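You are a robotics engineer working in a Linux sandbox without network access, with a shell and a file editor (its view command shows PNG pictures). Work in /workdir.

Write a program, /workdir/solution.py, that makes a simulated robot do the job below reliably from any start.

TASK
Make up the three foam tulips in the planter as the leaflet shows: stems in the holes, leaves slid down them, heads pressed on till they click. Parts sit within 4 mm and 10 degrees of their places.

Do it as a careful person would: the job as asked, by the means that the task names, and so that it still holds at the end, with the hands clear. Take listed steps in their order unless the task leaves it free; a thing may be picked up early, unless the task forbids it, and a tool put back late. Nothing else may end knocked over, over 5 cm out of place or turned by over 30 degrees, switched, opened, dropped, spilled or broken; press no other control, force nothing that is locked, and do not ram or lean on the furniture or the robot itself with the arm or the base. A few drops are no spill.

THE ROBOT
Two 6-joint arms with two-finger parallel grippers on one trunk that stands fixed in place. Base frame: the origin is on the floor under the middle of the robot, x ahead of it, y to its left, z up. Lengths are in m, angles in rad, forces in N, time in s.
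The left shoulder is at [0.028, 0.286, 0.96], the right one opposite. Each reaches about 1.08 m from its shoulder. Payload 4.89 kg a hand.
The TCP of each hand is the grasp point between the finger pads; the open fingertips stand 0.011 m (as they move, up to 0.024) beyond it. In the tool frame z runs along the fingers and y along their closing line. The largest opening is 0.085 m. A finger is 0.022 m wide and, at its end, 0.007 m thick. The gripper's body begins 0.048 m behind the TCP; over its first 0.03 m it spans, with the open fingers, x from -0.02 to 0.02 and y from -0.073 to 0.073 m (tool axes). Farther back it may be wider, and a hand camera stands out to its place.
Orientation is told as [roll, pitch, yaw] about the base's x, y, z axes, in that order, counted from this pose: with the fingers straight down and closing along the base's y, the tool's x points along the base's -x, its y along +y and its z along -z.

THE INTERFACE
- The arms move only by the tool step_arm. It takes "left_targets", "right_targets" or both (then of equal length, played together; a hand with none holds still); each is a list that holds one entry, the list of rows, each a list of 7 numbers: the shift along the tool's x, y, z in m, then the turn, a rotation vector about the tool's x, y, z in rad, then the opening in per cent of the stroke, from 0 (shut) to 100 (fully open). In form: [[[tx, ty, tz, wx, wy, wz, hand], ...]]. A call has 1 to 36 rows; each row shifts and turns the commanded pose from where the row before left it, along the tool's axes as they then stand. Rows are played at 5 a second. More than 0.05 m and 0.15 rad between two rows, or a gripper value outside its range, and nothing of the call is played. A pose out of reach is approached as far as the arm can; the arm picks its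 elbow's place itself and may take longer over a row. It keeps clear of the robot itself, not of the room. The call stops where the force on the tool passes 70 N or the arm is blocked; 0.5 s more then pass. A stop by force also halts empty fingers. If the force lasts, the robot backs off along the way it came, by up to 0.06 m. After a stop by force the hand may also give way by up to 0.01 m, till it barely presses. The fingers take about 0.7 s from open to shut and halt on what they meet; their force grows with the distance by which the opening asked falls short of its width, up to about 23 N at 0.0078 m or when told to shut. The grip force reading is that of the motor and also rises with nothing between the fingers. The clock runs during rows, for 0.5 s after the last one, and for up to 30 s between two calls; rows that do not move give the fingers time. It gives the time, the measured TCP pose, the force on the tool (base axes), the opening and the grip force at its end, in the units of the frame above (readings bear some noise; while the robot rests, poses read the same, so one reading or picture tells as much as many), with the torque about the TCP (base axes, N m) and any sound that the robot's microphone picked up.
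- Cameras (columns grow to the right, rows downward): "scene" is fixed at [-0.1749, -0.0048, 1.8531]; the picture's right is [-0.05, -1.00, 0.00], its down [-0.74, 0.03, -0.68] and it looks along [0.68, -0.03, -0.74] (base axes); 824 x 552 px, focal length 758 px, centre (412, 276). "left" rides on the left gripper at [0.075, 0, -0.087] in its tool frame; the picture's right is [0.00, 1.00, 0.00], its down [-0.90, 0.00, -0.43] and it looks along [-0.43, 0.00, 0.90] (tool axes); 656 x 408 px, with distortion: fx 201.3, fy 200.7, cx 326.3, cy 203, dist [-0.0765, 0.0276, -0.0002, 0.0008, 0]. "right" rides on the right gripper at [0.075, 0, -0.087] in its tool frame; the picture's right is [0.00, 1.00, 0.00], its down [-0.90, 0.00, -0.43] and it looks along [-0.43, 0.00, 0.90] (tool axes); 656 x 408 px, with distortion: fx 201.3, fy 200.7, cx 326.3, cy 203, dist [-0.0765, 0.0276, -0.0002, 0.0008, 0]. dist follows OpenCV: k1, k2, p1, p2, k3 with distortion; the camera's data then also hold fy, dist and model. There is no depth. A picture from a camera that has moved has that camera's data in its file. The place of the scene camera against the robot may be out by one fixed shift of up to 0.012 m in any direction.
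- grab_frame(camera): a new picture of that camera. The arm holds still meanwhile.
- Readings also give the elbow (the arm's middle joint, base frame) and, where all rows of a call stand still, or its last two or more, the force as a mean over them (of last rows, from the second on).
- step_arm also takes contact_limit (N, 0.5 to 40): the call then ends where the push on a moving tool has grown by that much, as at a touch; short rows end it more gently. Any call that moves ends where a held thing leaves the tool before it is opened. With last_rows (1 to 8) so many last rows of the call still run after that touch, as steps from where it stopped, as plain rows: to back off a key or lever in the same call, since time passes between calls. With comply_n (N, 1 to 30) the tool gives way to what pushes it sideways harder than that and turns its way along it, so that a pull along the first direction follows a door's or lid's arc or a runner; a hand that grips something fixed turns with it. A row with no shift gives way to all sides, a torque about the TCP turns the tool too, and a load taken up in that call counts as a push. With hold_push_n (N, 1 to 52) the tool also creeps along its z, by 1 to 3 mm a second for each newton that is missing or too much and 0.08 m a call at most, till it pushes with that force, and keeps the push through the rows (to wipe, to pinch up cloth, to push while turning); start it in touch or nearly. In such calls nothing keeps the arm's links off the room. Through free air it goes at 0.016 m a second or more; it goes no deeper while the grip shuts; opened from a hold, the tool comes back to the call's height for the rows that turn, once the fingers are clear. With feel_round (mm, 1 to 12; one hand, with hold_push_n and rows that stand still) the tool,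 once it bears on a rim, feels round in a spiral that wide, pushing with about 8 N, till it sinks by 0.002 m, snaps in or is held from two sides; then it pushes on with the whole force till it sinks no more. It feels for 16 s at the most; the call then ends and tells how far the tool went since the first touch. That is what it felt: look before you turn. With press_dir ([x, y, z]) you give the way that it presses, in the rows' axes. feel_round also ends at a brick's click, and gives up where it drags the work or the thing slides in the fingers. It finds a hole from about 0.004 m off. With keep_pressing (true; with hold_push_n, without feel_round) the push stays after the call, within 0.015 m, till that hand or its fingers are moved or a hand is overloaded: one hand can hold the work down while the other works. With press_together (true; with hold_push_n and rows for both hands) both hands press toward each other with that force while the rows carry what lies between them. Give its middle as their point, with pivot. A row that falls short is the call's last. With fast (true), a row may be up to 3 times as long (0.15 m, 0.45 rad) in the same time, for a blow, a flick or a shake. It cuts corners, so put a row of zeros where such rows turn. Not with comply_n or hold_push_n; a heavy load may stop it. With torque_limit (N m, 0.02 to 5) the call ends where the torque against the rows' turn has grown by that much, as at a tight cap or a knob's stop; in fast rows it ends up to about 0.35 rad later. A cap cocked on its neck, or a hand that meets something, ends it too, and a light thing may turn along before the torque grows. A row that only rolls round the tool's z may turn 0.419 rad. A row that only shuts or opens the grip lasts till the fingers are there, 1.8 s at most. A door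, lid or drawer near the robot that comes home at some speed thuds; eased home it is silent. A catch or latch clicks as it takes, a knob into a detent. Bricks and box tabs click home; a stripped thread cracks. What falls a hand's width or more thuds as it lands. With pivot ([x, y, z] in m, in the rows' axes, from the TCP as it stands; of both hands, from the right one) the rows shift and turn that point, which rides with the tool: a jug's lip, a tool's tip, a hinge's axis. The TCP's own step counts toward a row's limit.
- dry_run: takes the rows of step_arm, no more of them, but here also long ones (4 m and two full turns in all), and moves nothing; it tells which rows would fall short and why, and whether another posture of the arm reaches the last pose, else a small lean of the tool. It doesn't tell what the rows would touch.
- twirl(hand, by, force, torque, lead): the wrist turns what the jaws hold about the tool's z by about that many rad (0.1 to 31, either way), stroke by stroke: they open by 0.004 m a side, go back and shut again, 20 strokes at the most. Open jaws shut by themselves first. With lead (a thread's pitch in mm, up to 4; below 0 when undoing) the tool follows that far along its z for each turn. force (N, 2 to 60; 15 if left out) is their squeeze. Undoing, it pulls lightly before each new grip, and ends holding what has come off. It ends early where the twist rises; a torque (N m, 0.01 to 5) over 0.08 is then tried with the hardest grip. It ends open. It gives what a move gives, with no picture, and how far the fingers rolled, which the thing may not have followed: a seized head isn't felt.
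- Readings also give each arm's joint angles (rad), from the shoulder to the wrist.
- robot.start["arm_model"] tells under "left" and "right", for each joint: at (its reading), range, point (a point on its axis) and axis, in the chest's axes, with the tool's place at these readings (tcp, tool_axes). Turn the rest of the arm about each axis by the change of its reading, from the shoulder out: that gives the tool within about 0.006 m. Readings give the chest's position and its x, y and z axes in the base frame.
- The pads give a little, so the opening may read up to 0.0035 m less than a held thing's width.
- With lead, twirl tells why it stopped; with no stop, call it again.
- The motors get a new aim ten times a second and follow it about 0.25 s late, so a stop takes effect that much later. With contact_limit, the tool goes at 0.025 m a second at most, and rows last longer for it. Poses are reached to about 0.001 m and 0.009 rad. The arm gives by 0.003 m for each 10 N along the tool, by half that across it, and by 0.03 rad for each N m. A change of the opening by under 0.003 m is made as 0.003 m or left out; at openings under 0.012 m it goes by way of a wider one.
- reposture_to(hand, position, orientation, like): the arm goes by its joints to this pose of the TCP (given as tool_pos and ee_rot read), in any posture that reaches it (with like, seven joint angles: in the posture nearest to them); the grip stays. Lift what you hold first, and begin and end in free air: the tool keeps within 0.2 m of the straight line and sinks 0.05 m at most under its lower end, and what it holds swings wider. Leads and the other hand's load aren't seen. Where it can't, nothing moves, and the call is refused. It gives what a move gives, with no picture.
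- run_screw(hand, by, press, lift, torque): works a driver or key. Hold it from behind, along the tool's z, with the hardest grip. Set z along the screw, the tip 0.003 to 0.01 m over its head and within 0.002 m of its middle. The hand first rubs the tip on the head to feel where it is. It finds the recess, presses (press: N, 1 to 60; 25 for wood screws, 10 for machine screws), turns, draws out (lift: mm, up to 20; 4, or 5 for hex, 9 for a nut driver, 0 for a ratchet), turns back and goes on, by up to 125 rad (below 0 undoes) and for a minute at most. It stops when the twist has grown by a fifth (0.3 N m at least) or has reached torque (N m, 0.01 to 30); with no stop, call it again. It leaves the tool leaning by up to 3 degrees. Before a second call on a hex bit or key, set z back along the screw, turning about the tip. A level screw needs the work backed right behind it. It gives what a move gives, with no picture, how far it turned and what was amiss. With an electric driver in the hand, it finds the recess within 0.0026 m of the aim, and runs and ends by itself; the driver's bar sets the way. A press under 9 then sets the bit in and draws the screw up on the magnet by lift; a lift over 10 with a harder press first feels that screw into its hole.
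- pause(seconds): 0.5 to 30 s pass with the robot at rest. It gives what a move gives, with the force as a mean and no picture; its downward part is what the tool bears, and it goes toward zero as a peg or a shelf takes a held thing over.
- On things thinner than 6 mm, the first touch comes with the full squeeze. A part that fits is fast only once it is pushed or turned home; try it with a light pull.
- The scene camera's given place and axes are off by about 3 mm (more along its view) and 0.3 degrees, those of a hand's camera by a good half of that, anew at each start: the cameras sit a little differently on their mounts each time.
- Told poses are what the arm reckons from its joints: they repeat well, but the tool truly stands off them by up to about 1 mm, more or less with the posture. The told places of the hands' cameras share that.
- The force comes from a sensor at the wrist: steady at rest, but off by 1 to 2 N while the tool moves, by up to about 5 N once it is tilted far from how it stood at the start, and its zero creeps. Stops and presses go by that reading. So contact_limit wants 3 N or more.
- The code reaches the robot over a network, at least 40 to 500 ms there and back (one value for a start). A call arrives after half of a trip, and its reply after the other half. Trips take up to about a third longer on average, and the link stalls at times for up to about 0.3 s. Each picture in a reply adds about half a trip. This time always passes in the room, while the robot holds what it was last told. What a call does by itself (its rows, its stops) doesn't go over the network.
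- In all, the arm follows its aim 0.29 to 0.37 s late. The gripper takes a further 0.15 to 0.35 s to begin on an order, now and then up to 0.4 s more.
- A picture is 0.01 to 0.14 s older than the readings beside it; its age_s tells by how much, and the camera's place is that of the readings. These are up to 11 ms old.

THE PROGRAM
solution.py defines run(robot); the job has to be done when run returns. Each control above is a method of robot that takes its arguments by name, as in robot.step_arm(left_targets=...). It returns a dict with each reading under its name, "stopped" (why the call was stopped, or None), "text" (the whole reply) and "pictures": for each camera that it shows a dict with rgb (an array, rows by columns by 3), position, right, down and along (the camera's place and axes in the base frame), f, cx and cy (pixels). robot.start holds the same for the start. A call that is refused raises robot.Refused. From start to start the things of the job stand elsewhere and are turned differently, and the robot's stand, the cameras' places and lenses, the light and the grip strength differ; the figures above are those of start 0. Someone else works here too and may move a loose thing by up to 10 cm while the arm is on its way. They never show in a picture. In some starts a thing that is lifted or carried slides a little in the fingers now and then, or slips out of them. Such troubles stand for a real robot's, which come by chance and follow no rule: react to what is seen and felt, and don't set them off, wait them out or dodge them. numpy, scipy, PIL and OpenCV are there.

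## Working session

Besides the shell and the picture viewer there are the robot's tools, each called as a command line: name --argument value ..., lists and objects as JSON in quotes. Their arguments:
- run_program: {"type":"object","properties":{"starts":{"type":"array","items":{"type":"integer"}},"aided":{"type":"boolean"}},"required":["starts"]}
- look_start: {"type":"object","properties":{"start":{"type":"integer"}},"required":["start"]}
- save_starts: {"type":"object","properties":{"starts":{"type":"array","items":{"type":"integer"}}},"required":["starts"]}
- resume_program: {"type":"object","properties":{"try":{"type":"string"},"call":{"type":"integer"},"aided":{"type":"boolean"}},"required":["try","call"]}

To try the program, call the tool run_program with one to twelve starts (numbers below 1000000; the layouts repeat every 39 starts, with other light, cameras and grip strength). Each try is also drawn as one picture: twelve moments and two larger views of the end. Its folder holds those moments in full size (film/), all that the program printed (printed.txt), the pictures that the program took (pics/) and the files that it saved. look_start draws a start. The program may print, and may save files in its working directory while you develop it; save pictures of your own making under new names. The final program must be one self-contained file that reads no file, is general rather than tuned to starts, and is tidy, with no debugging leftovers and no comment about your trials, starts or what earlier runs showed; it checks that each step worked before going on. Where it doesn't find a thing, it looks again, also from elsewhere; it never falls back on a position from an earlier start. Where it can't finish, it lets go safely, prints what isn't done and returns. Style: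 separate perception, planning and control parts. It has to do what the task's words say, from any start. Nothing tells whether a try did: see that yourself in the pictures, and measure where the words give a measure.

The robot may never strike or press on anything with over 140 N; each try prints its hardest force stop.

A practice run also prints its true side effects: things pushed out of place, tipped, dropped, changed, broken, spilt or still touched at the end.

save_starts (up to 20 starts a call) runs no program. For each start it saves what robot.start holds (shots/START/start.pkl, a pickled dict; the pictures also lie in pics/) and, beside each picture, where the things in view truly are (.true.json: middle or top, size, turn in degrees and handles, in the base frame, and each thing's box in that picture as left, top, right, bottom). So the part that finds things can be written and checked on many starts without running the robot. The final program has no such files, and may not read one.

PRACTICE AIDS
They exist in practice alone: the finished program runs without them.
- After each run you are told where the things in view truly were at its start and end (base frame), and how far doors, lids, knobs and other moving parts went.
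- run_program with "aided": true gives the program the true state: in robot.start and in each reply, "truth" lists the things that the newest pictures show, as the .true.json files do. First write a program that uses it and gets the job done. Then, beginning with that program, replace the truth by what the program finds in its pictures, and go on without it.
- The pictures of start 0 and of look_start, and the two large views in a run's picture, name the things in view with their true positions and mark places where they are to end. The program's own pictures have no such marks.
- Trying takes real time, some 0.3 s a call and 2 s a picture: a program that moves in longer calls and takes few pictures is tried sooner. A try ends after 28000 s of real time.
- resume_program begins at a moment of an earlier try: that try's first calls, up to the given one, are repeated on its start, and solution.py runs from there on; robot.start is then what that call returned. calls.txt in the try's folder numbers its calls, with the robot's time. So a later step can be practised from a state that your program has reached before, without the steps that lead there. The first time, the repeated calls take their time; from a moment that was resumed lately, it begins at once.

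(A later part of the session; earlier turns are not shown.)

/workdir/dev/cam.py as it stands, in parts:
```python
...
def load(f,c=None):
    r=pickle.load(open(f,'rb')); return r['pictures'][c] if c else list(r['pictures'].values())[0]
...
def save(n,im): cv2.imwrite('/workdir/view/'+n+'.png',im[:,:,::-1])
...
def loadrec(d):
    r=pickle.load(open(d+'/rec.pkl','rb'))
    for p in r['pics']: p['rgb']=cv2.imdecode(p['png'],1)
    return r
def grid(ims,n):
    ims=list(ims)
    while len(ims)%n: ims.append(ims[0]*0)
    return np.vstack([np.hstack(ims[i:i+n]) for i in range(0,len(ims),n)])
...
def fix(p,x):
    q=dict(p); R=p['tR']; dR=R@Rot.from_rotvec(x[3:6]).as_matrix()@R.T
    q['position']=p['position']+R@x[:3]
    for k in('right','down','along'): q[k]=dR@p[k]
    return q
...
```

```bash
cd /workdir; ls; ls dev runs view | head -120; cat dev/base.py; cat dev/kin.py; cat dev/cam.py; cat dev/truth.py
```

```text
dev
pics
runs
shots
solution.py
start0
view
dev:
base.py
cal7.npy
cam.py
kin.py
sheet.py
t1.py
t2.py
t3.py
t4.py
t5.py
t6.py
truth.py

runs:
002_start1
004_start0
005_start0
006_start0
007_start5
008_start7
009_start40
009_start41
009_start42
009_start43
009_start45
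009_start46
009_start47
009_start53
009_start58
009_start60
009_start62
009_start63

view:
a.png
b.png
sheet0.png
sheet1.png
sheet2.png
sheet3.png
sheet4.png
sheet5.png
sheet6.png
import numpy as np, cv2, pickle, time
from scipy.spatial.transform import Rotation as Rot
R0=np.diag([-1.,1,-1])
def rz(a): return Rot.from_rotvec([0,0,a]).as_matrix()
def ry(a): return Rot.from_rotvec([0,a,0]).as_matrix()
def rx(a): return Rot.from_rotvec([a,0,0]).as_matrix()
def ori(yaw,pitch=0,roll=0): return rz(yaw)@ry(pitch)@rx(roll)@R0
class Arm:
    def __init__(s,robot,side):
        s.robot=robot; s.side=side; s.grip=100; s.take(robot.start); s.sync()
    def take(s,r):
        s.r=r
        s.p=np.array(r[s.side+'_tool_pos']); s.R=Rot.from_euler('xyz',r[s.side+'_ee_rot']).as_matrix()@R0
        s.gap=r[s.side+'_finger_gap']; s.F=np.array(r[s.side+'_wrist_force'])
    def sync(s): s.cp=s.p.copy(); s.cR=s.R.copy()
    def rows(s,p,R,step,turn,p0,R0_,grip):
        rv=Rot.from_matrix(R0_.T@R).as_rotvec()
        n=int(max(1,np.ceil(np.linalg.norm(p-p0)/step),np.ceil(np.linalg.norm(rv)/turn)))
        out=[];Rc=R0_
        for i in range(n):
            out.append([*map(float,Rc.T@(p-p0)/n),*map(float,rv/n),float(grip)])
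            Rc=Rc@Rot.from_rotvec(rv/n).as_matrix()
        return out
    def play(s,rows,**kw):
        for i in range(0,len(rows),36):
            r=s.robot.step_arm(**{s.side+'_targets':[rows[i:i+36]]},**kw); s.take(r)
            if r['stopped']: break
        return r
    def move(s,p,R=None,step=.04,turn=.14,hold=0,**kw):
        p=np.array(p,float); R=s.cR if R is None else R
        rows=s.rows(p,R,step,turn,s.cp,s.cR,s.grip)+[[0]*6+[s.grip]]*hold
        r=s.play(rows,**kw)
        s.cp=p;s.cR=R
        if r['stopped']: s.sync()
        print('move',np.round(p,4),'err',np.round((s.p-p)*1e3,1),np.round(np.degrees(Rot.from_matrix(s.R@R.T).as_rotvec()),2),'F',s.F,'gap',s.gap,'t',r['clock'],r['stopped'],list(r.get('pictures',{})))
        return r
    def hand(s,gap):
        s.grip=float(np.clip(gap/.085*100,0,100)); r=s.play([[0]*6+[s.grip]]*2)
        print('hand',gap,s.gap,r[s.side+'_grip_force'],r['clock'],r['stopped']); return r
    def shot(s,name=None):
        r=s.robot.grab_frame(camera=s.side)
        if name: pickle.dump(r,open(name+'.pkl','wb'))
        return r
    def lookpose(s,target,dist,yaw,pitch=0):
        R=ori(yaw,pitch); along=R@np.array([-.43,0,.903])
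        return np.array(target)-along*dist-R@np.array([.075,0,-.087]),R
class Kin:
    def __init__(s,start,side):
        m=start['arm_model'][side]; C=np.array(start['chest axes']).T; o=np.array(start['chest position'])
        k=[i for i,a in enumerate(m['axis']) if np.linalg.norm(a)>.5]; s.k=k
        s.q0=np.array(m['at'])[k]; s.lim=np.array(m['range'])[k]
        s.pt=np.array(m['point'])[k]@C.T+o; s.ax=np.array(m['axis'])[k]@C.T; s.ax/=np.linalg.norm(s.ax,axis=1)[:,None]
        s.tcp=C@m['tcp']+o; s.R=C@np.array(m['tool_axes']).T
    def fk(s,q):
        n=len(q); R=np.tile(np.eye(3),(n,1,1)); t=np.zeros((n,3)); P=[];A=[]
        for j in range(6):
            P.append(R@s.pt[j]+t); A.append(R@s.ax[j])
            Rj=Rot.from_rotvec(s.ax[j]*(q[:,j]-s.q0[j])[:,None]).as_matrix()
            t=t+np.einsum('nij,nj->ni',R,s.pt[j]-Rj@s.pt[j]); R=R@Rj
        return R@s.tcp+t,R@s.R,np.stack(P,1),np.stack(A,1)
    def ik(s,p,R,q,it=30):
        q=q.copy()
        for i in range(it):
            x,X,P,A=s.fk(q)
            e=np.hstack([p-x,.3*Rot.from_matrix(R@X.transpose(0,2,1)).as_rotvec()])
            J=np.concatenate([np.cross(A,x[:,None]-P),.3*A],2)
            d=np.linalg.solve(J@J.transpose(0,2,1)+4e-4*np.eye(6),J@e[...,None])[...,0]
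            d*=np.minimum(1,.5/np.abs(d).max(1,keepdims=True).clip(1e-9))
            q=np.clip(q+d,s.lim[:,0]+[.05,.05,.25,.05,.05,.05],s.lim[:,1]-.05)
        return q,np.linalg.norm(e,axis=1)
def slerp(p0,R0_,p1,R1,n):
    t=np.linspace(0,1,n+1)[1:,None]; rv=Rot.from_matrix(R0_.T@R1).as_rotvec()
    return p0+(p1-p0)*t,R0_@Rot.from_rotvec(rv*t).as_matrix()
def reach(A,p,R):
    q=np.array(A.r[A.side+'_joint angles'])[A.kin.k][None]
    for a,b in zip(*slerp(A.cp,A.cR,np.array(p,float),R,6)):
        q,e=A.kin.ik(a[None],b[None],q,8)
        if e[0]>.002: return False
    return True
class Rec:
    def __init__(s,robot): s.robot=robot; s.L=[]
    def shot(s,A,tag,cam=None):
        r=s.robot.grab_frame(camera=cam or A.side); p=dict(r['pictures'][cam or A.side])
        p['png']=cv2.imencode('.png',p.pop('rgb'))[1]; p.update(tag=tag,truth=r.get('truth'),tp=A.p,tR=A.R,gap=A.gap,side=cam or A.side)
        s.L.append(p); return r
    def save(s): pickle.dump(dict(start={k:v for k,v in s.robot.start.items() if k!='pictures'},pics=s.L),open('rec.pkl','wb'))
def things(r,n): return [t for t in r['truth'] if t['name']==n]
def near(r,n,p):
    T=things(r,n)
    return min(T,key=lambda t:np.linalg.norm(np.array(t['centre'][:2])-p[:2])) if T else None
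Z=np.array([0,0,1.])
import numpy as np,cv2,pickle
def proj(p,P):
    P=np.asarray(P,float); d=P-p['position']
    x=d@p['right'];y=d@p['down'];z=d@p['along']; x=x/z;y=y/z
    if 'dist' in p:
        k1,k2,p1,p2,k3=p['dist']; r=x*x+y*y; k=1+k1*r+k2*r*r+k3*r**3
        x,y=x*k+2*p1*x*y+p2*(r+2*x*x), y*k+p1*(r+2*y*y)+2*p2*x*y
    return np.stack([p['f']*x+p['cx'],p.get('fy',p['f'])*y+p['cy']],-1)
def load(f,c=None):
    r=pickle.load(open(f,'rb')); return r['pictures'][c] if c else list(r['pictures'].values())[0]
def warp(p,o,u,v,w,h,res):
    g=np.asarray(o)+(np.arange(w)-w/2)[None,:,None]*res*np.asarray(u)+(np.arange(h)-h/2)[:,None,None]*res*np.asarray(v)
    m=proj(p,g).astype(np.float32)
    return cv2.remap(p['rgb'],m[...,0],m[...,1],cv2.INTER_CUBIC)
def save(n,im): cv2.imwrite('/workdir/view/'+n+'.png',im[:,:,::-1])
def ray(p,uv):
    uv=np.asarray(uv,float); x=(uv[...,0]-p['cx'])/p['f']; y=(uv[...,1]-p['cy'])/p.get('fy',p['f'])
    if 'dist' in p:
        k1,k2,p1,p2,k3=p['dist']; x0,y0=x,y
        for i in range(30):
            r=x*x+y*y; k=1+k1*r+k2*r*r+k3*r**3
    return x[...,None]*p['right']+y[...,None]*p['down']+p['along']
def onz(p,uv,z):
    d=ray(p,uv); return p['position']+d*((z-p['position'][2])/d[...,2])[...,None]
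def loadrec(d):
    r=pickle.load(open(d+'/rec.pkl','rb'))
    for p in r['pics']: p['rgb']=cv2.imdecode(p['png'],1)
    return r
def grid(ims,n):
    ims=list(ims)
    while len(ims)%n: ims.append(ims[0]*0)
    return np.vstack([np.hstack(ims[i:i+n]) for i in range(0,len(ims),n)])
def crop(p,P,r,k):
    c=proj(p,P); M=np.array([[-1/k,0,c[0]+r],[0,-1/k,c[1]+r]])
    return cv2.warpAffine(p['rgb'],M,(int(2*r*k),)*2,flags=cv2.INTER_CUBIC|cv2.WARP_INVERSE_MAP)
from scipy.spatial.transform import Rotation as Rot
def fix(p,x):
    q=dict(p); R=p['tR']; dR=R@Rot.from_rotvec(x[3:6]).as_matrix()@R.T
    q['position']=p['position']+R@x[:3]
    for k in('right','down','along'): q[k]=dR@p[k]
    return q
def samp(im,uv):
    from scipy.ndimage import map_coordinates
    return map_coordinates(im,[uv[...,1],uv[...,0]],order=1,mode='nearest')
import json,numpy as np
def truth(s):
    T=[]
    for c in ('scene','left','right'):
        for t in json.load(open(f'/workdir/shots/{s}/pics/000_{c}.true.json'))['things']:
            if not any(u['name']==t['name'] and u['centre']==t['centre'] for u in T): T.append(t)
    return T
if __name__=='__main__':
  keys=set()
  for s in range(40):
    T=truth(s)
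    for t in T: keys|=set(t)
    g=lambda n:[t for t in T if t['name']==n]
    f=lambda t:'(%.2f %.2f %.3f y%d t%d)'%(*t['centre'],t['yaw'],t['tilt'])
    print(s,len(T),'P',*map(f,g('tulip planter')),'LF',*map(f,g('leaflet')),'R',*map(f,g('stem rack')))
    print('    L',*map(f,g('tulip leaf sleeve')),'H',*map(f,g('tulip head')))
  print(keys, {(t['name'],tuple(t['size'])) for s in range(40) for t in truth(s)})
```

```bash
cd /workdir; cat dev/t2.py; echo ------; cat dev/t4.py; echo -----; cat shots/0/pics/*scene*.true.json | head -150
```

```text
from cam import *
from scipy.optimize import least_squares
from scipy.spatial.transform import Rotation as Rot
r=loadrec('../runs/008_start7'); P=[p for p in r['pics'] if p['tag']=='cal']
y=np.radians(-51); u=np.array([np.cos(y),np.sin(y),0]); v=np.array([-u[1],u[0],0]); c=np.array([.731,-.062,.776])
obs=[];ims=[]
for i,p in enumerate(P):
    w=warp(p,c,u,-v,720,340,.00025); ims.append(w[::2,::2])
    g=w[...,1].astype(np.float32)
    for k in (-1,0,1):
        x0=360+200*k; pa=g[170-45:170+45,x0-45:x0+45]; bg=np.median(pa)
        d=np.clip(1-pa/bg,0,1)
        if (d>.5).mean()>.2 or d.max()<.4: continue
        m=np.clip(d-.3,0,.3); yy,xx=np.mgrid[-45:45,-45:45]; cx,cy=(m*xx).sum()/m.sum(),(m*yy).sum()/m.sum()
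        X=c+u*(k*.05+cx*.00025)-v*cy*.00025
        obs.append((i,k,proj(p,X),np.sqrt((d>.45).sum()/np.pi)*.25))
save('a',grid(ims,4))
print(np.round([o[3] for o in obs],1))
def fix(p,x):
    q=dict(p); R=p['tR']; dR=R@Rot.from_rotvec(x[3:6]).as_matrix()@R.T
    q['position']=p['position']+R@x[:3]
    for k in('right','down','along'): q[k]=dR@p[k]
    return q
def res(x,O):
    uu=np.array([np.cos(x[9]),np.sin(x[9]),0])
    return np.concatenate([proj(fix(P[i],x),x[6:9]+uu*k*.05)-uv for i,k,uv,_ in O]+[x[:3]/.002*.2,x[3:6]/.003*.2])
if __name__=='__main__':
  for sel in (range(12),[1,2,3,4,7,9,10],[1,3,5,6,8],[0,1,3,9]):
    O=[o for o in obs if o[0] in sel]
    s=least_squares(res,np.r_[np.zeros(6),c,y],args=(O,),loss='soft_l1',f_scale=.3)
    print(np.round(s.x[:3]*1e3,2),np.round(np.degrees(s.x[3:6]),2),np.round(s.x[6:9],4),np.degrees(s.x[9]),s.fun.std())
    if len(sel)==12: np.save('cal7.npy',s.x); print(np.round(s.fun[:-6].reshape(-1,2).T,1))
  for p in P[:4]: print(np.round(p['tR'].T@(p['position']-p['tp'])*1e3,2),np.round(p['tR'].T@p['along'],4))
------
from cam import *
from scipy.optimize import least_squares
r=loadrec('../runs/008_start7'); x=np.load('cal7.npy'); P=[fix(p,x) for p in r['pics'] if p['tag'] in('leaf','leaftop')]
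Z=np.array([0,0,1.])
def ring(r,z,n=16):
    a=np.arange(n)*2*np.pi/n; return np.c_[r*np.cos(a),r*np.sin(a),np.full(n,z)]
def leaf(m):
    rad,h,z0,z1,a0,a1,a2,W,p,q,f0,f1,cup=m
    t=np.array([0,.15,.3,.45,.6,.72,.84,.93,1.]); mid=np.c_[a0+a1*t+a2*t*t,0*t,z0+(z1-z0)*t]
    tan=np.c_[a1+2*a2*t,0*t,0*t+z1-z0]; tan/=np.linalg.norm(tan,axis=1)[:,None]; nrm=np.cross([0,1,0],tan)
    w=(W*np.sin(np.pi*t**p).clip(0)**q+.5)[:,None]; f=(f0+f1*t)[:,None]
    side=np.cos(f)*[0,1,0]+np.sin(f)*nrm; nn=np.cos(f)*nrm-np.sin(f)*[0,1,0]
    g=np.stack([mid+side*w-cup*w*nn,mid+.5*nn,mid-side*w-cup*w*nn],1)
    B=[g[i:i+2].reshape(-1,3) for i in range(len(t)-1)]
    return [np.vstack([ring(rad,0),ring(rad,h)])]+B+[b*[-1,-1,1] for b in B],g
def render(p,pieces,o,k=4,n=170):
    m=np.zeros((n*k,n*k),np.uint8)
    for b in pieces:
        uv=((proj(p,b)-o+.5)*k-.5)*16; cv2.fillConvexPoly(m,cv2.convexHull(np.round(uv).astype(np.int32)),255,cv2.LINE_8,4)
    return cv2.GaussianBlur(cv2.resize(m.astype(np.float32)/255,(n,n),interpolation=cv2.INTER_AREA),(0,0),.8)
D=[]
for p in P:
    o=np.round(proj(p,[.429,.147,.757])).astype(int)-85
    f=cv2.warpAffine(p['rgb'],np.array([[1.,0,-o[0]],[0,1,-o[1]]]),(170,170)).astype(np.float32)
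    g=((f[...,1]-f[...,2]>5)&(f[...,1]>f[...,0]+5)).astype(np.uint8)
    b=f[...,2]; bg=cv2.dilate(b,np.ones((5,5))); fg=cv2.erode(b,np.ones((5,5)))
    a=np.where(cv2.morphologyEx(g,cv2.MORPH_GRADIENT,np.ones((3,3)))>0,((bg-b)/(bg-fg+1)>.5),g)
    D.append((o,cv2.GaussianBlur(a.astype(np.float32),(0,0),.9)))
def res(v):
    R=Rot.from_rotvec([0,0,v[2]]).as_matrix(); ps=[(b@R.T+[v[0],v[1],v[3]])*1e-3+[.429,.147,.72] for b in leaf(v[4:])[0]]
    return np.concatenate([(render(p,ps,o)-a).ravel() for p,(o,a) in zip(P,D)])
v=np.array([.8,0,np.radians(-81),0,6.5,25,10,75,7,3,20,9.5,1.3,.7,0,.3,.2])
h=np.array([.3,.3,.02,.3,.2,.5,1,.5,.3,.5,.5,.3,.05,.05,.05,.05,.05])
for it in range(8):
    r0=res(v); J=np.stack([(res(v+np.eye(len(v))[i]*h[i])-res(v-np.eye(len(v))[i]*h[i]))/2 for i in range(len(v))],1)
    w=1/(1+(r0/.5)**2); v=v-h*np.linalg.solve((J.T*w)@J+np.eye(len(v))*.5,(J.T*w)@r0); print((r0**2).sum(),np.round(v,2))
print(np.degrees(v[2])); print(np.round(leaf(v[4:])[1].reshape(-1,9),1))
save('a',grid([np.dstack([np.clip(128+127*a,0,255)]*3).astype(np.uint8) for a in res(v).reshape(-1,170,170)],8))
-----
{"time_s": 0.0, "things": [{"name": "tulip planter", "centre": [0.744, -0.089, 0.749], "size": [0.164, 0.074, 0.058], "yaw": -50.0, "tilt": 0, "foot_top_z": [0.72, 0.778], "box": [393, 270, 480, 352]}, {"name": "tulip stem", "centre": [0.847, -0.215, 0.796], "size": [0.006, 0.006, 0.14], "yaw": -71.0, "tilt": 1, "foot_top_z": [0.726, 0.866], "box": [495, 226, 504, 270]}, {"name": "tulip stem", "centre": [0.905, -0.195, 0.796], "size": [0.006, 0.006, 0.14], "yaw": -71.0, "tilt": 1, "foot_top_z": [0.726, 0.866], "box": [482, 205, 489, 250]}, {"name": "tulip stem", "centre": [0.964, -0.175, 0.796], "size": [0.006, 0.006, 0.14], "yaw": -71.0, "tilt": 1, "foot_top_z": [0.726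, 0.866], "box": [469, 185, 476, 230]}, {"name": "tulip leaf sleeve", "centre": [0.465, 0.163, 0.757], "size": [0.064, 0.019, 0.075], "yaw": -10.0, "tilt": 0, "foot_top_z": [0.72, 0.795], "box": [282, 415, 301, 450]}, {"name": "tulip leaf sleeve", "centre": [0.625, -0.079, 0.757], "size": [0.064, 0.019, 0.075], "yaw": 128.0, "tilt": 0, "foot_top_z": [0.72, 0.795], "box": [422, 337, 450, 375]}, {"name": "tulip leaf sleeve", "centre": [0.601, -0.118, 0.757], "size": [0.064, 0.019, 0.075], "yaw": -50.0, "tilt": 0, "foot_top_z": [0.72, 0.795], "box": [446, 347, 473, 385]}, {"name": "tulip head", "centre": [0.531, 0.246, 0.75], "size": [0.035, 0.035, 0.06], "yaw": -90.0, "tilt": 0, "foot_top_z": [0.72, 0.78], "box": [236, 399, 258, 426]}, {"name": "tulip head", "centre": [0.654, -0.003, 0.738], "size": [0.035, 0.035, 0.06], "yaw": -173.0, "tilt": 98, "foot_top_z": [0.709, 0.766], "box": [376, 344, 409, 364]}, {"name": "tulip head", "centre": [0.666, -0.164, 0.75], "size": [0.035, 0.035, 0.06], "yaw": -104.0, "tilt": 0, "foot_top_z": [0.72, 0.78], "box": [470, 327, 490, 355]}, {"name": "leaf board", "centre": [0.506, 0.096, 0.733], "size": [0.07, 0.168, 0.026], "yaw": -45.0, "tilt": 0, "foot_top_z": [0.72, 0.746], "box": [289, 389, 385, 448]}, {"name": "leaflet", "centre": [0.768, 0.117, 0.853], "size": [0.42, 0.193, 0.265], "yaw": -44.0, "tilt": 0, "foot_top_z": [0.72, 0.985], "box": [195, 143, 438, 411]}, {"name": "flower board", "centre": [0.581, 0.022, 0.73], "size": [0.07, 0.168, 0.02], "yaw": -45.0, "tilt": 0, "foot_top_z": [0.72, 0.74], "box": [333, 354, 428, 434]}, {"name": "stem rack", "centre": [0.904, -0.194, 0.736], "size": [0.056, 0.168, 0.032], "yaw": -71.0, "tilt": 0, "foot_top_z": [0.72, 0.752], "box": [453, 219, 514, 291]}]}
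```

View /workdir/start0/pics/000_scene.png

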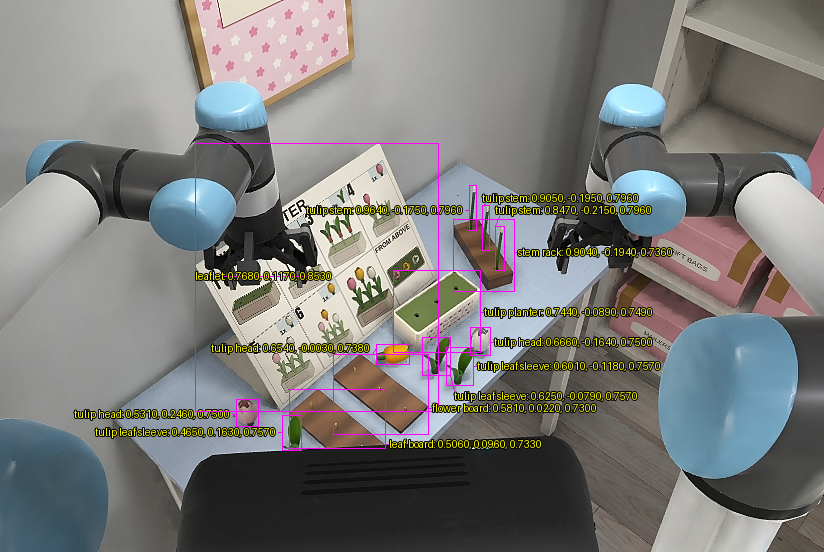

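```bash
cd /workdir/dev; cat > t7.py <<'E'
from cam import *
import sys
for s in sys.argv[1:]:
    r=loadrec('../runs/009_start'+s)
    P=r['pics']
    print([ (p['tag'],p['side'],p['rgb'].shape) for p in P])
    ims=[cv2.resize(p['rgb'],(656,408)) if p['side']=='scene' else p['rgb'][::-1,::-1] for p in P]
    save('s'+s,grid(ims[:9],3))
E
python t7.py 41 58; cat /workdir/solution.py | tail -60
```

```text
[('start', 'scene', (552, 824, 3)), ('start', 'right', (408, 656, 3)), ('start', 'left', (408, 656, 3)), ('survey', 'right', (408, 656, 3)), ('survey', 'right', (408, 656, 3)), ('survey', 'right', (408, 656, 3)), ('survey', 'right', (408, 656, 3)), ('cal', 'right', (408, 656, 3)), ('cal', 'right', (408, 656, 3)), ('cal', 'right', (408, 656, 3)), ('cal', 'right', (408, 656, 3))]
[('start', 'scene', (552, 824, 3)), ('start', 'right', (408, 656, 3)), ('start', 'left', (408, 656, 3)), ('survey', 'right', (408, 656, 3)), ('survey', 'right', (408, 656, 3)), ('survey', 'right', (408, 656, 3)), ('survey', 'right', (408, 656, 3)), ('cal', 'right', (408, 656, 3)), ('cal', 'right', (408, 656, 3)), ('cal', 'right', (408, 656, 3)), ('cal', 'right', (408, 656, 3))]
            x,X,P,A=s.fk(q)
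            e=np.hstack([p-x,.3*Rot.from_matrix(R@X.transpose(0,2,1)).as_rotvec()])
            J=np.concatenate([np.cross(A,x[:,None]-P),.3*A],2)
            d=np.linalg.solve(J@J.transpose(0,2,1)+4e-4*np.eye(6),J@e[...,None])[...,0]
            d*=np.minimum(1,.5/np.abs(d).max(1,keepdims=True).clip(1e-9))
            q=np.clip(q+d,s.lim[:,0]+[.05,.05,.25,.05,.05,.05],s.lim[:,1]-.05)
        return q,np.linalg.norm(e,axis=1)
def slerp(p0,R0_,p1,R1,n):
    t=np.linspace(0,1,n+1)[1:,None]; rv=Rot.from_matrix(R0_.T@R1).as_rotvec()
    return p0+(p1-p0)*t,R0_@Rot.from_rotvec(rv*t).as_matrix()
def reach(A,p,R):
    q=np.array(A.r[A.side+'_joint angles'])[A.kin.k][None]
    for a,b in zip(*slerp(A.cp,A.cR,np.array(p,float),R,6)):
        q,e=A.kin.ik(a[None],b[None],q,8)
        if e[0]>.002: return False
    return True
class Rec:
    def __init__(s,robot): s.robot=robot; s.L=[]
    def shot(s,A,tag,cam=None):
        r=s.robot.grab_frame(camera=cam or A.side); p=dict(r['pictures'][cam or A.side])
        p['png']=cv2.imencode('.png',p.pop('rgb'))[1]; p.update(tag=tag,truth=r.get('truth'),tp=A.p,tR=A.R,gap=A.gap,side=cam or A.side)
        s.L.append(p); return r
    def save(s): pickle.dump(dict(start={k:v for k,v in s.robot.start.items() if k!='pictures'},pics=s.L),open('rec.pkl','wb'))
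def things(r,n): return [t for t in r['truth'] if t['name']==n]
def near(r,n,p):
    T=things(r,n)
    return min(T,key=lambda t:np.linalg.norm(np.array(t['centre'][:2])-p[:2])) if T else None
Z=np.array([0,0,1.])
def run(robot):
    L=Arm(robot,'left'); A=Arm(robot,'right'); rec=Rec(robot)
    for a in (L,A): a.kin=Kin(robot.start,a.side)
    s=robot.start
    for c,p in s['pictures'].items():
        p=dict(p); p['png']=cv2.imencode('.png',p.pop('rgb'))[1]; p.update(tag='start',side=c,truth=None); rec.L.append(p)
    P=things(s,'tulip planter')[0]; pc=np.array(P['centre'])*[1,1,0]+Z*.776
    lf=things(s,'leaflet')[0]; y=np.radians(lf['yaw']); u=np.array([np.cos(y),np.sin(y),0]); n=np.array([-np.sin(y),np.cos(y),0])
    o=np.array(lf['centre'])*[1,1,0]-n*.0965
    def go(a,p,R,tag=None):
        ok=reach(a,p,R); print(tag,ok)
        if ok:
            a.sync(); a.move(p,R,hold=1)
            if tag: rec.shot(a,tag)
        return ok
    def cam_at(c,R): return c-R@[.075,0,-.087]
    W,H=(A,L) if pc[1]<.1 else (L,A)
    if W is A:
        go(L,[.3,.3,1.1] if pc[1]>-.4 else [.4,.2,1.1],L.cR)
    else: go(A,[.5,-.2,1.1],A.cR)
    R=ori(y+np.pi/2,-.2)
    for du,dn in ((.25,-.17),(.05,-.17),(-.17,-.17),(-.38,-.12)):
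        go(W,cam_at(o+u*du+n*dn+Z*1.08,R),R,'survey')
    go(W,pc*[1,1,0]-n*.05+Z*1.0,ori(y+np.pi/2))
    for yaw,pitch,d in [(y+np.pi/2,0,.21),(y+np.pi*.95,0,.22),(y+np.pi/2,-.4,.22),(y,0,.22)]:
        go(W,*W.lookpose(pc,d,yaw,pitch),'cal')
    if abs(pc[0]-.688)<.002:
        for k in range(3):
            r=robot.pause(seconds=.5); W.take(r); print('pause',W.p,r[W.side+'_joint angles'],r[W.side+'_ee_rot'],rec.shot(W,'x')['pictures'][W.side]['position'])
        for d in (.0003,)*6+(-.0003,)*6:
            W.move(W.cp+[d,0,0],hold=1); print('small',W.p,rec.shot(W,'x')['pictures'][W.side]['position'])
    rec.save()
```

View /workdir/view/s41.png

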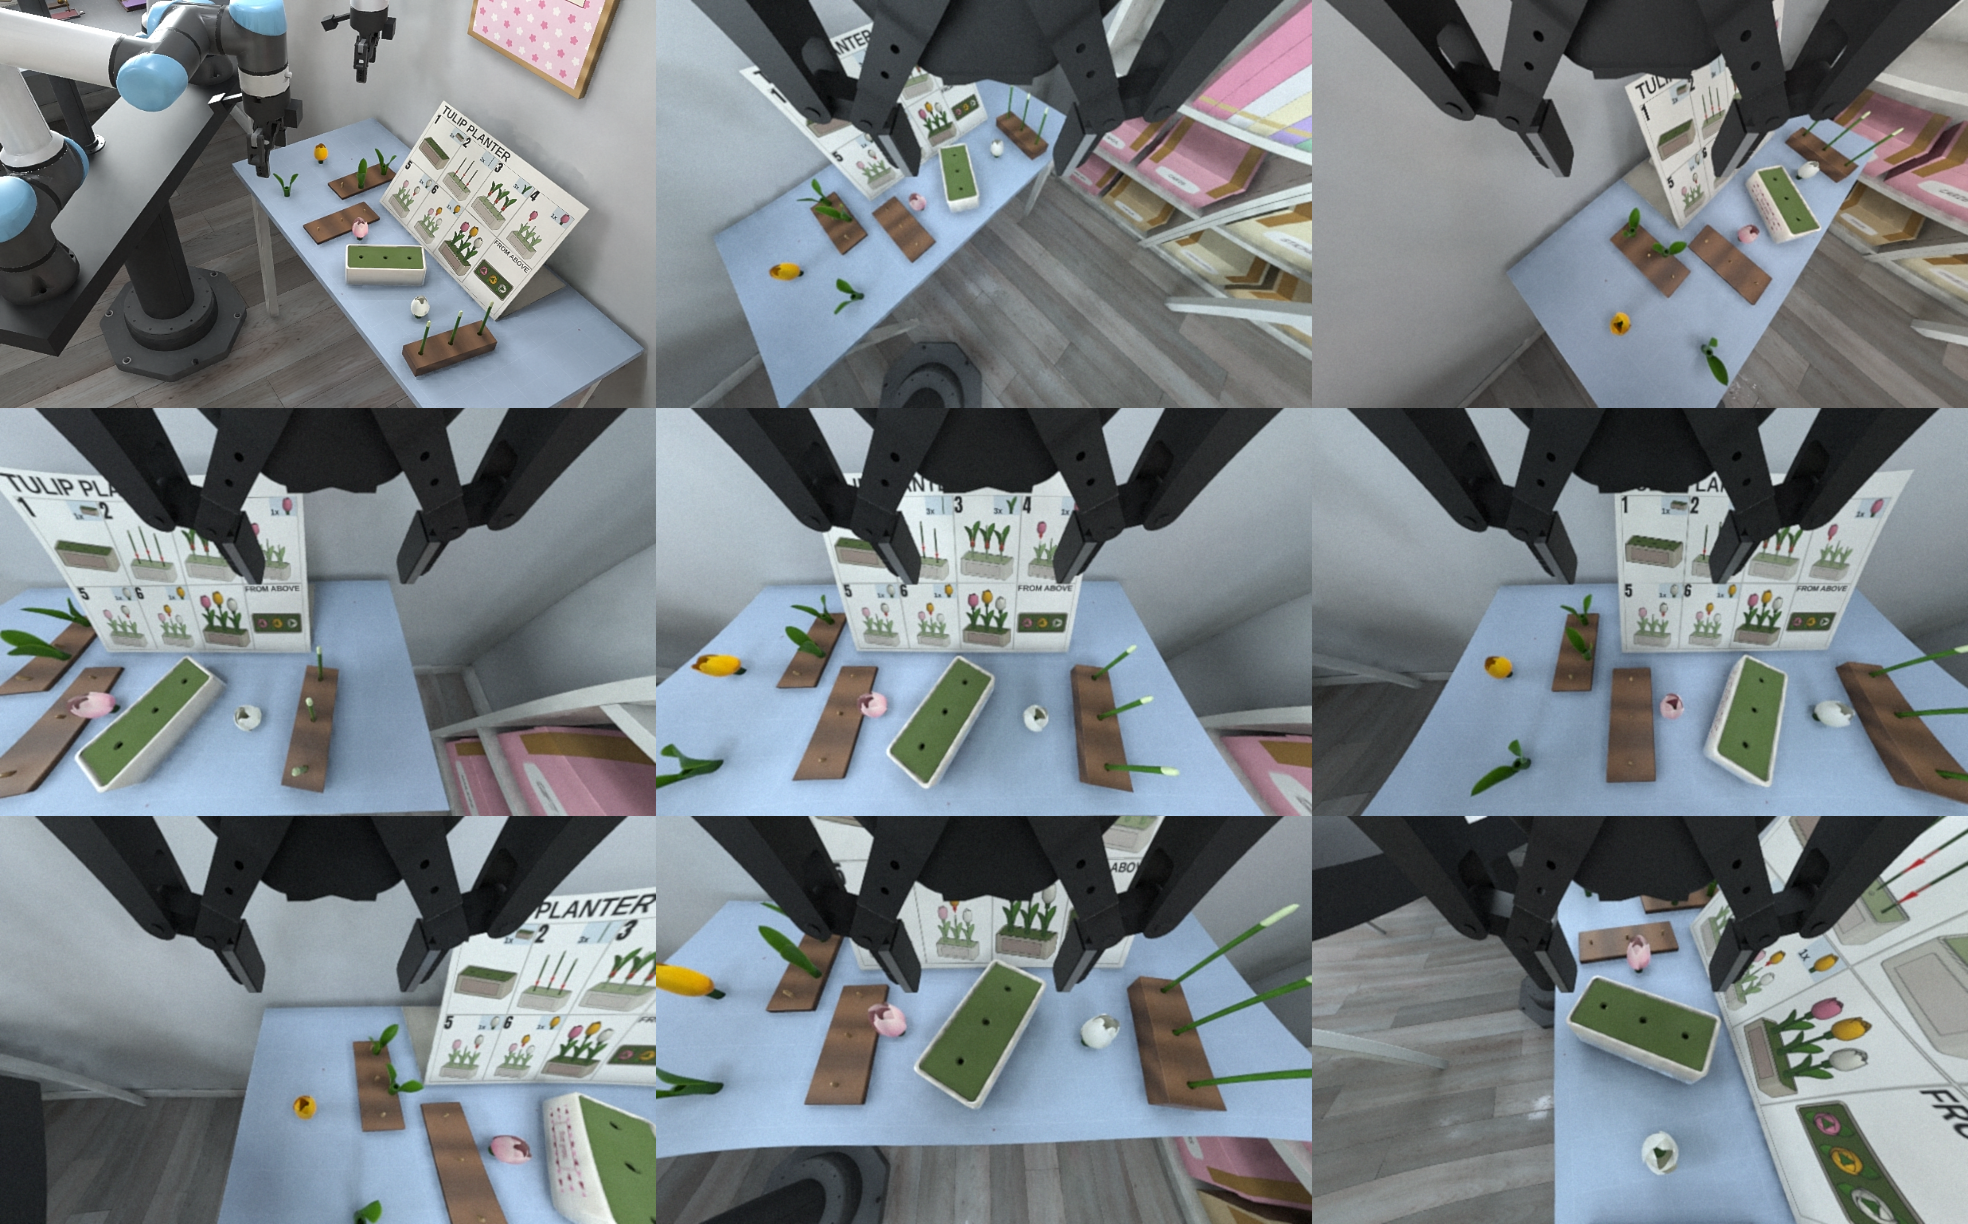

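View /workdir/view/s58.png

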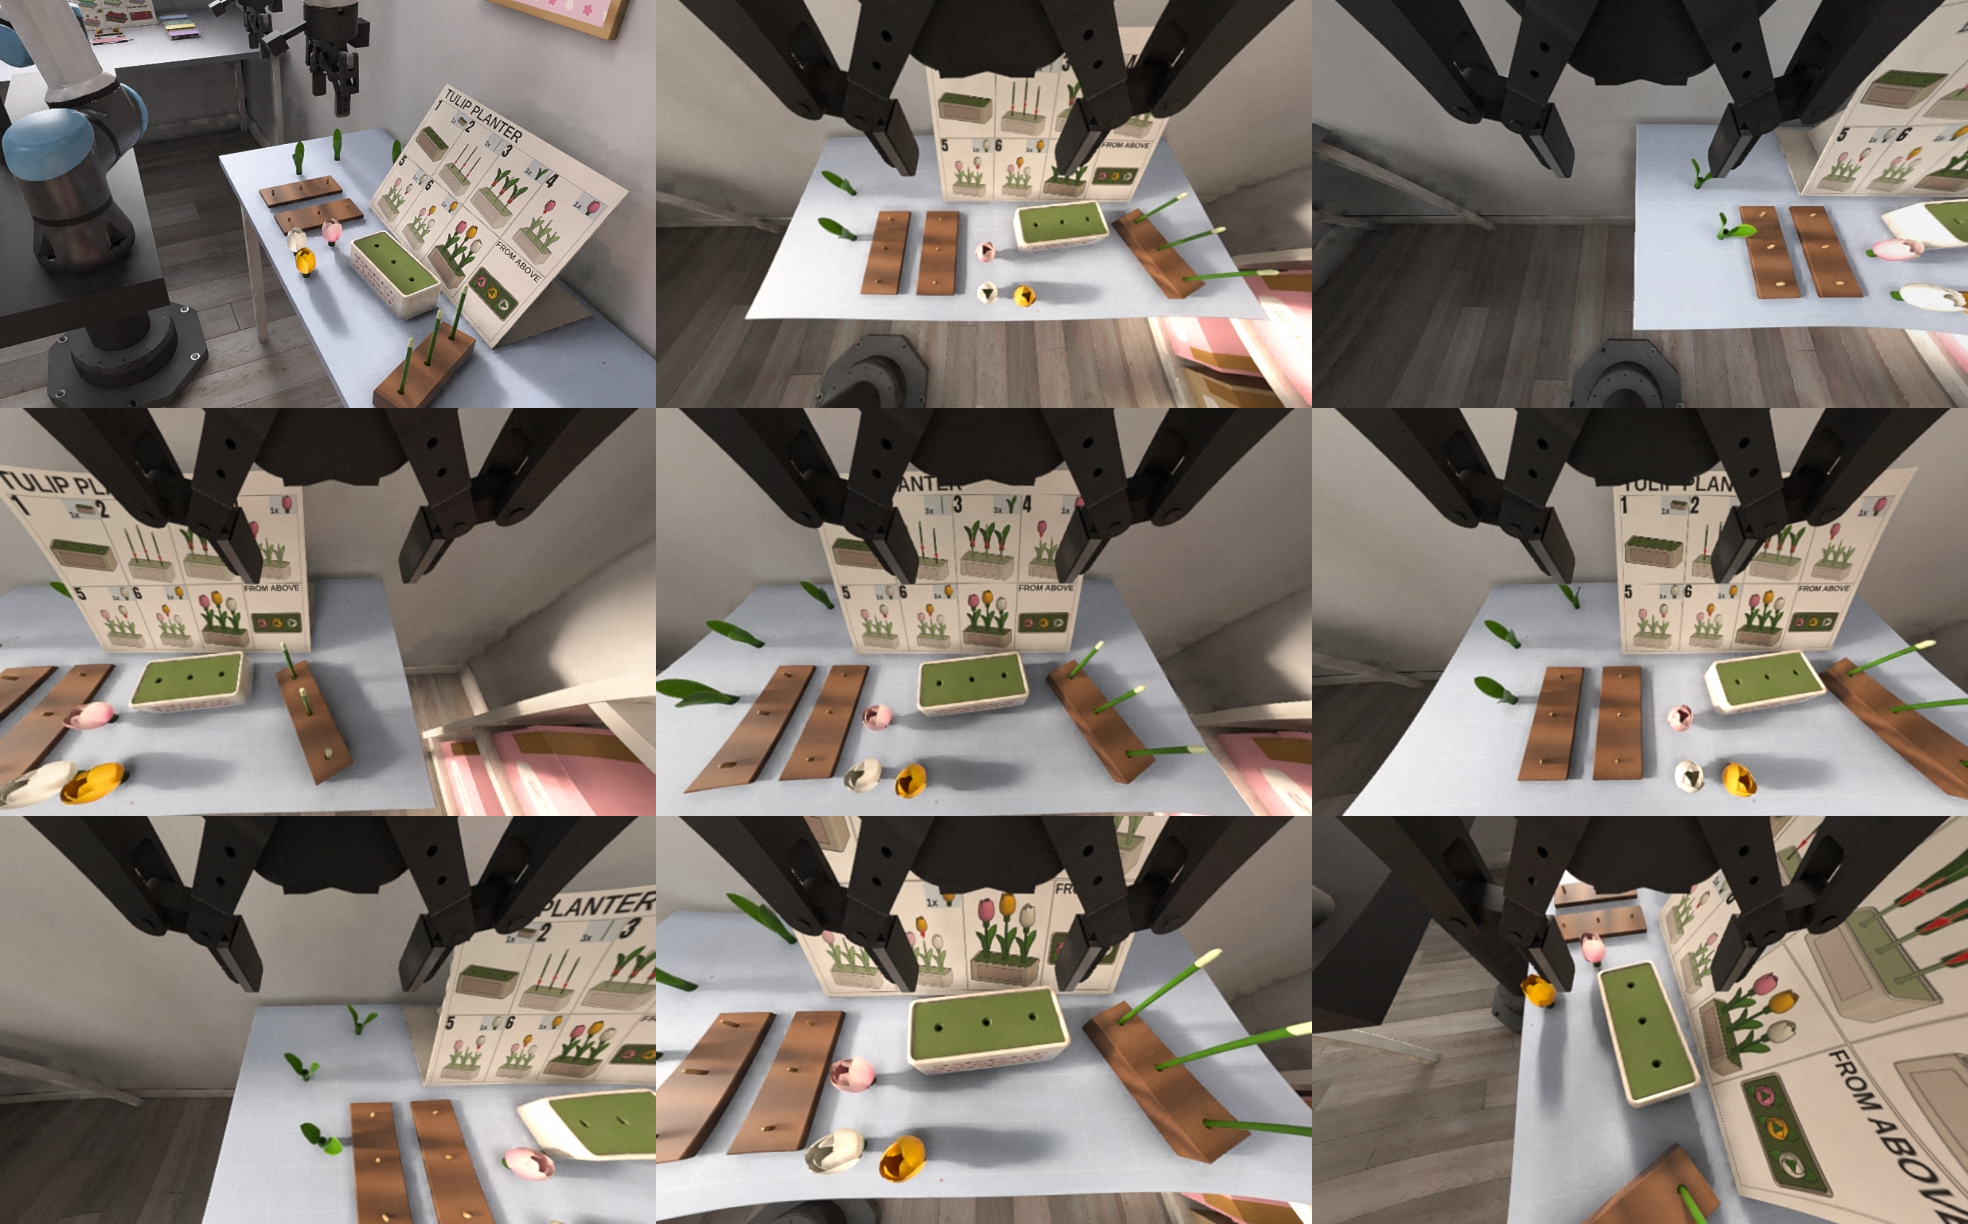

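```bash
cd /workdir/dev; ls ../runs/005_start0/*.pkl ../runs/006_start0/*.pkl ../runs/007_start5/*.pkl 2>/dev/null | xargs -n1 basename | tr '\n' ' '; cat > t8.py <<'E'
from cam import *
import glob,os
F=sorted(glob.glob('../runs/005_start0/[slh]*.pkl'))
ims=[]
for f in F:
    p=load(f); im=p['rgb'][110:330,216:436][::-1,::-1]; im=cv2.resize(im,None,fx=1.5,fy=1.5,interpolation=cv2.INTER_CUBIC).copy()
    cv2.putText(im,os.path.basename(f)[:-4],(3,14),0,.5,(255,0,0),1); ims.append(im)
print(len(ims)); save('a',grid(ims[:24],6))
r=loadrec('../runs/008_start7'); x=np.load('cal7.npy')
print([(p['tag']) for p in r['pics']])
P=[fix(p,x) for p in r['pics'] if p['tag'] in('head','headtop')]
T=[t for t in P[0]['truth'] if t['name']=='tulip head']; print(T)
E
python t8.py
```

```text
h0.pkl h1.pkl h2.pkl h3.pkl h4.pkl h5.pkl h6.pkl l0.pkl l1.pkl l2.pkl l3.pkl l4.pkl l5.pkl l6.pkl l7.pkl l8.pkl s0.pkl s1.pkl s2.pkl s3.pkl s4.pkl s5.pkl s6.pkl s7.pkl h5.pkl h6.pkl h2.pkl h3.pkl h6.pkl h7.pkl l2.pkl l4.pkl l7.pkl s5.pkl 24
['cal', 'cal', 'cal', 'cal', 'cal', 'cal', 'cal', 'cal', 'cal', 'cal', 'cal', 'cal', 'leaf', 'leaf', 'leaf', 'leaf', 'leaf', 'leaf', 'leaf', 'leaf', 'leaf', 'leaf', 'leaf', 'leaf', 'leaf', 'leaf', 'leaf', 'leaf', 'leaf', 'leaf', 'leaf', 'leaf', 'leaftop', 'leaftop', 'leaftop', 'lying', 'lying', 'lying', 'head', 'head', 'head', 'head', 'head', 'head', 'headtop', 'head', 'head', 'head', 'head', 'head', 'head', 'headtop', 'rack', 'grip', 'grip', 'grip', 'grip', 'grip', 'grip']
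[{'name': 'tulip head', 'centre': [0.74, -0.204, 0.75], 'size': [0.035, 0.035, 0.06], 'yaw': -23.0, 'tilt': 0, 'foot_top_z': [0.72, 0.78]}, {'name': 'tulip head', 'centre': [0.547, 0.292, 0.75], 'size': [0.035, 0.035, 0.06], 'yaw': -104.0, 'tilt': 0, 'foot_top_z': [0.72, 0.78]}, {'name': 'tulip head', 'centre': [0.67, -0.14, 0.75], 'size': [0.035, 0.035, 0.06], 'yaw': 89.0, 'tilt': 0, 'foot_top_z': [0.72, 0.78]}]
```

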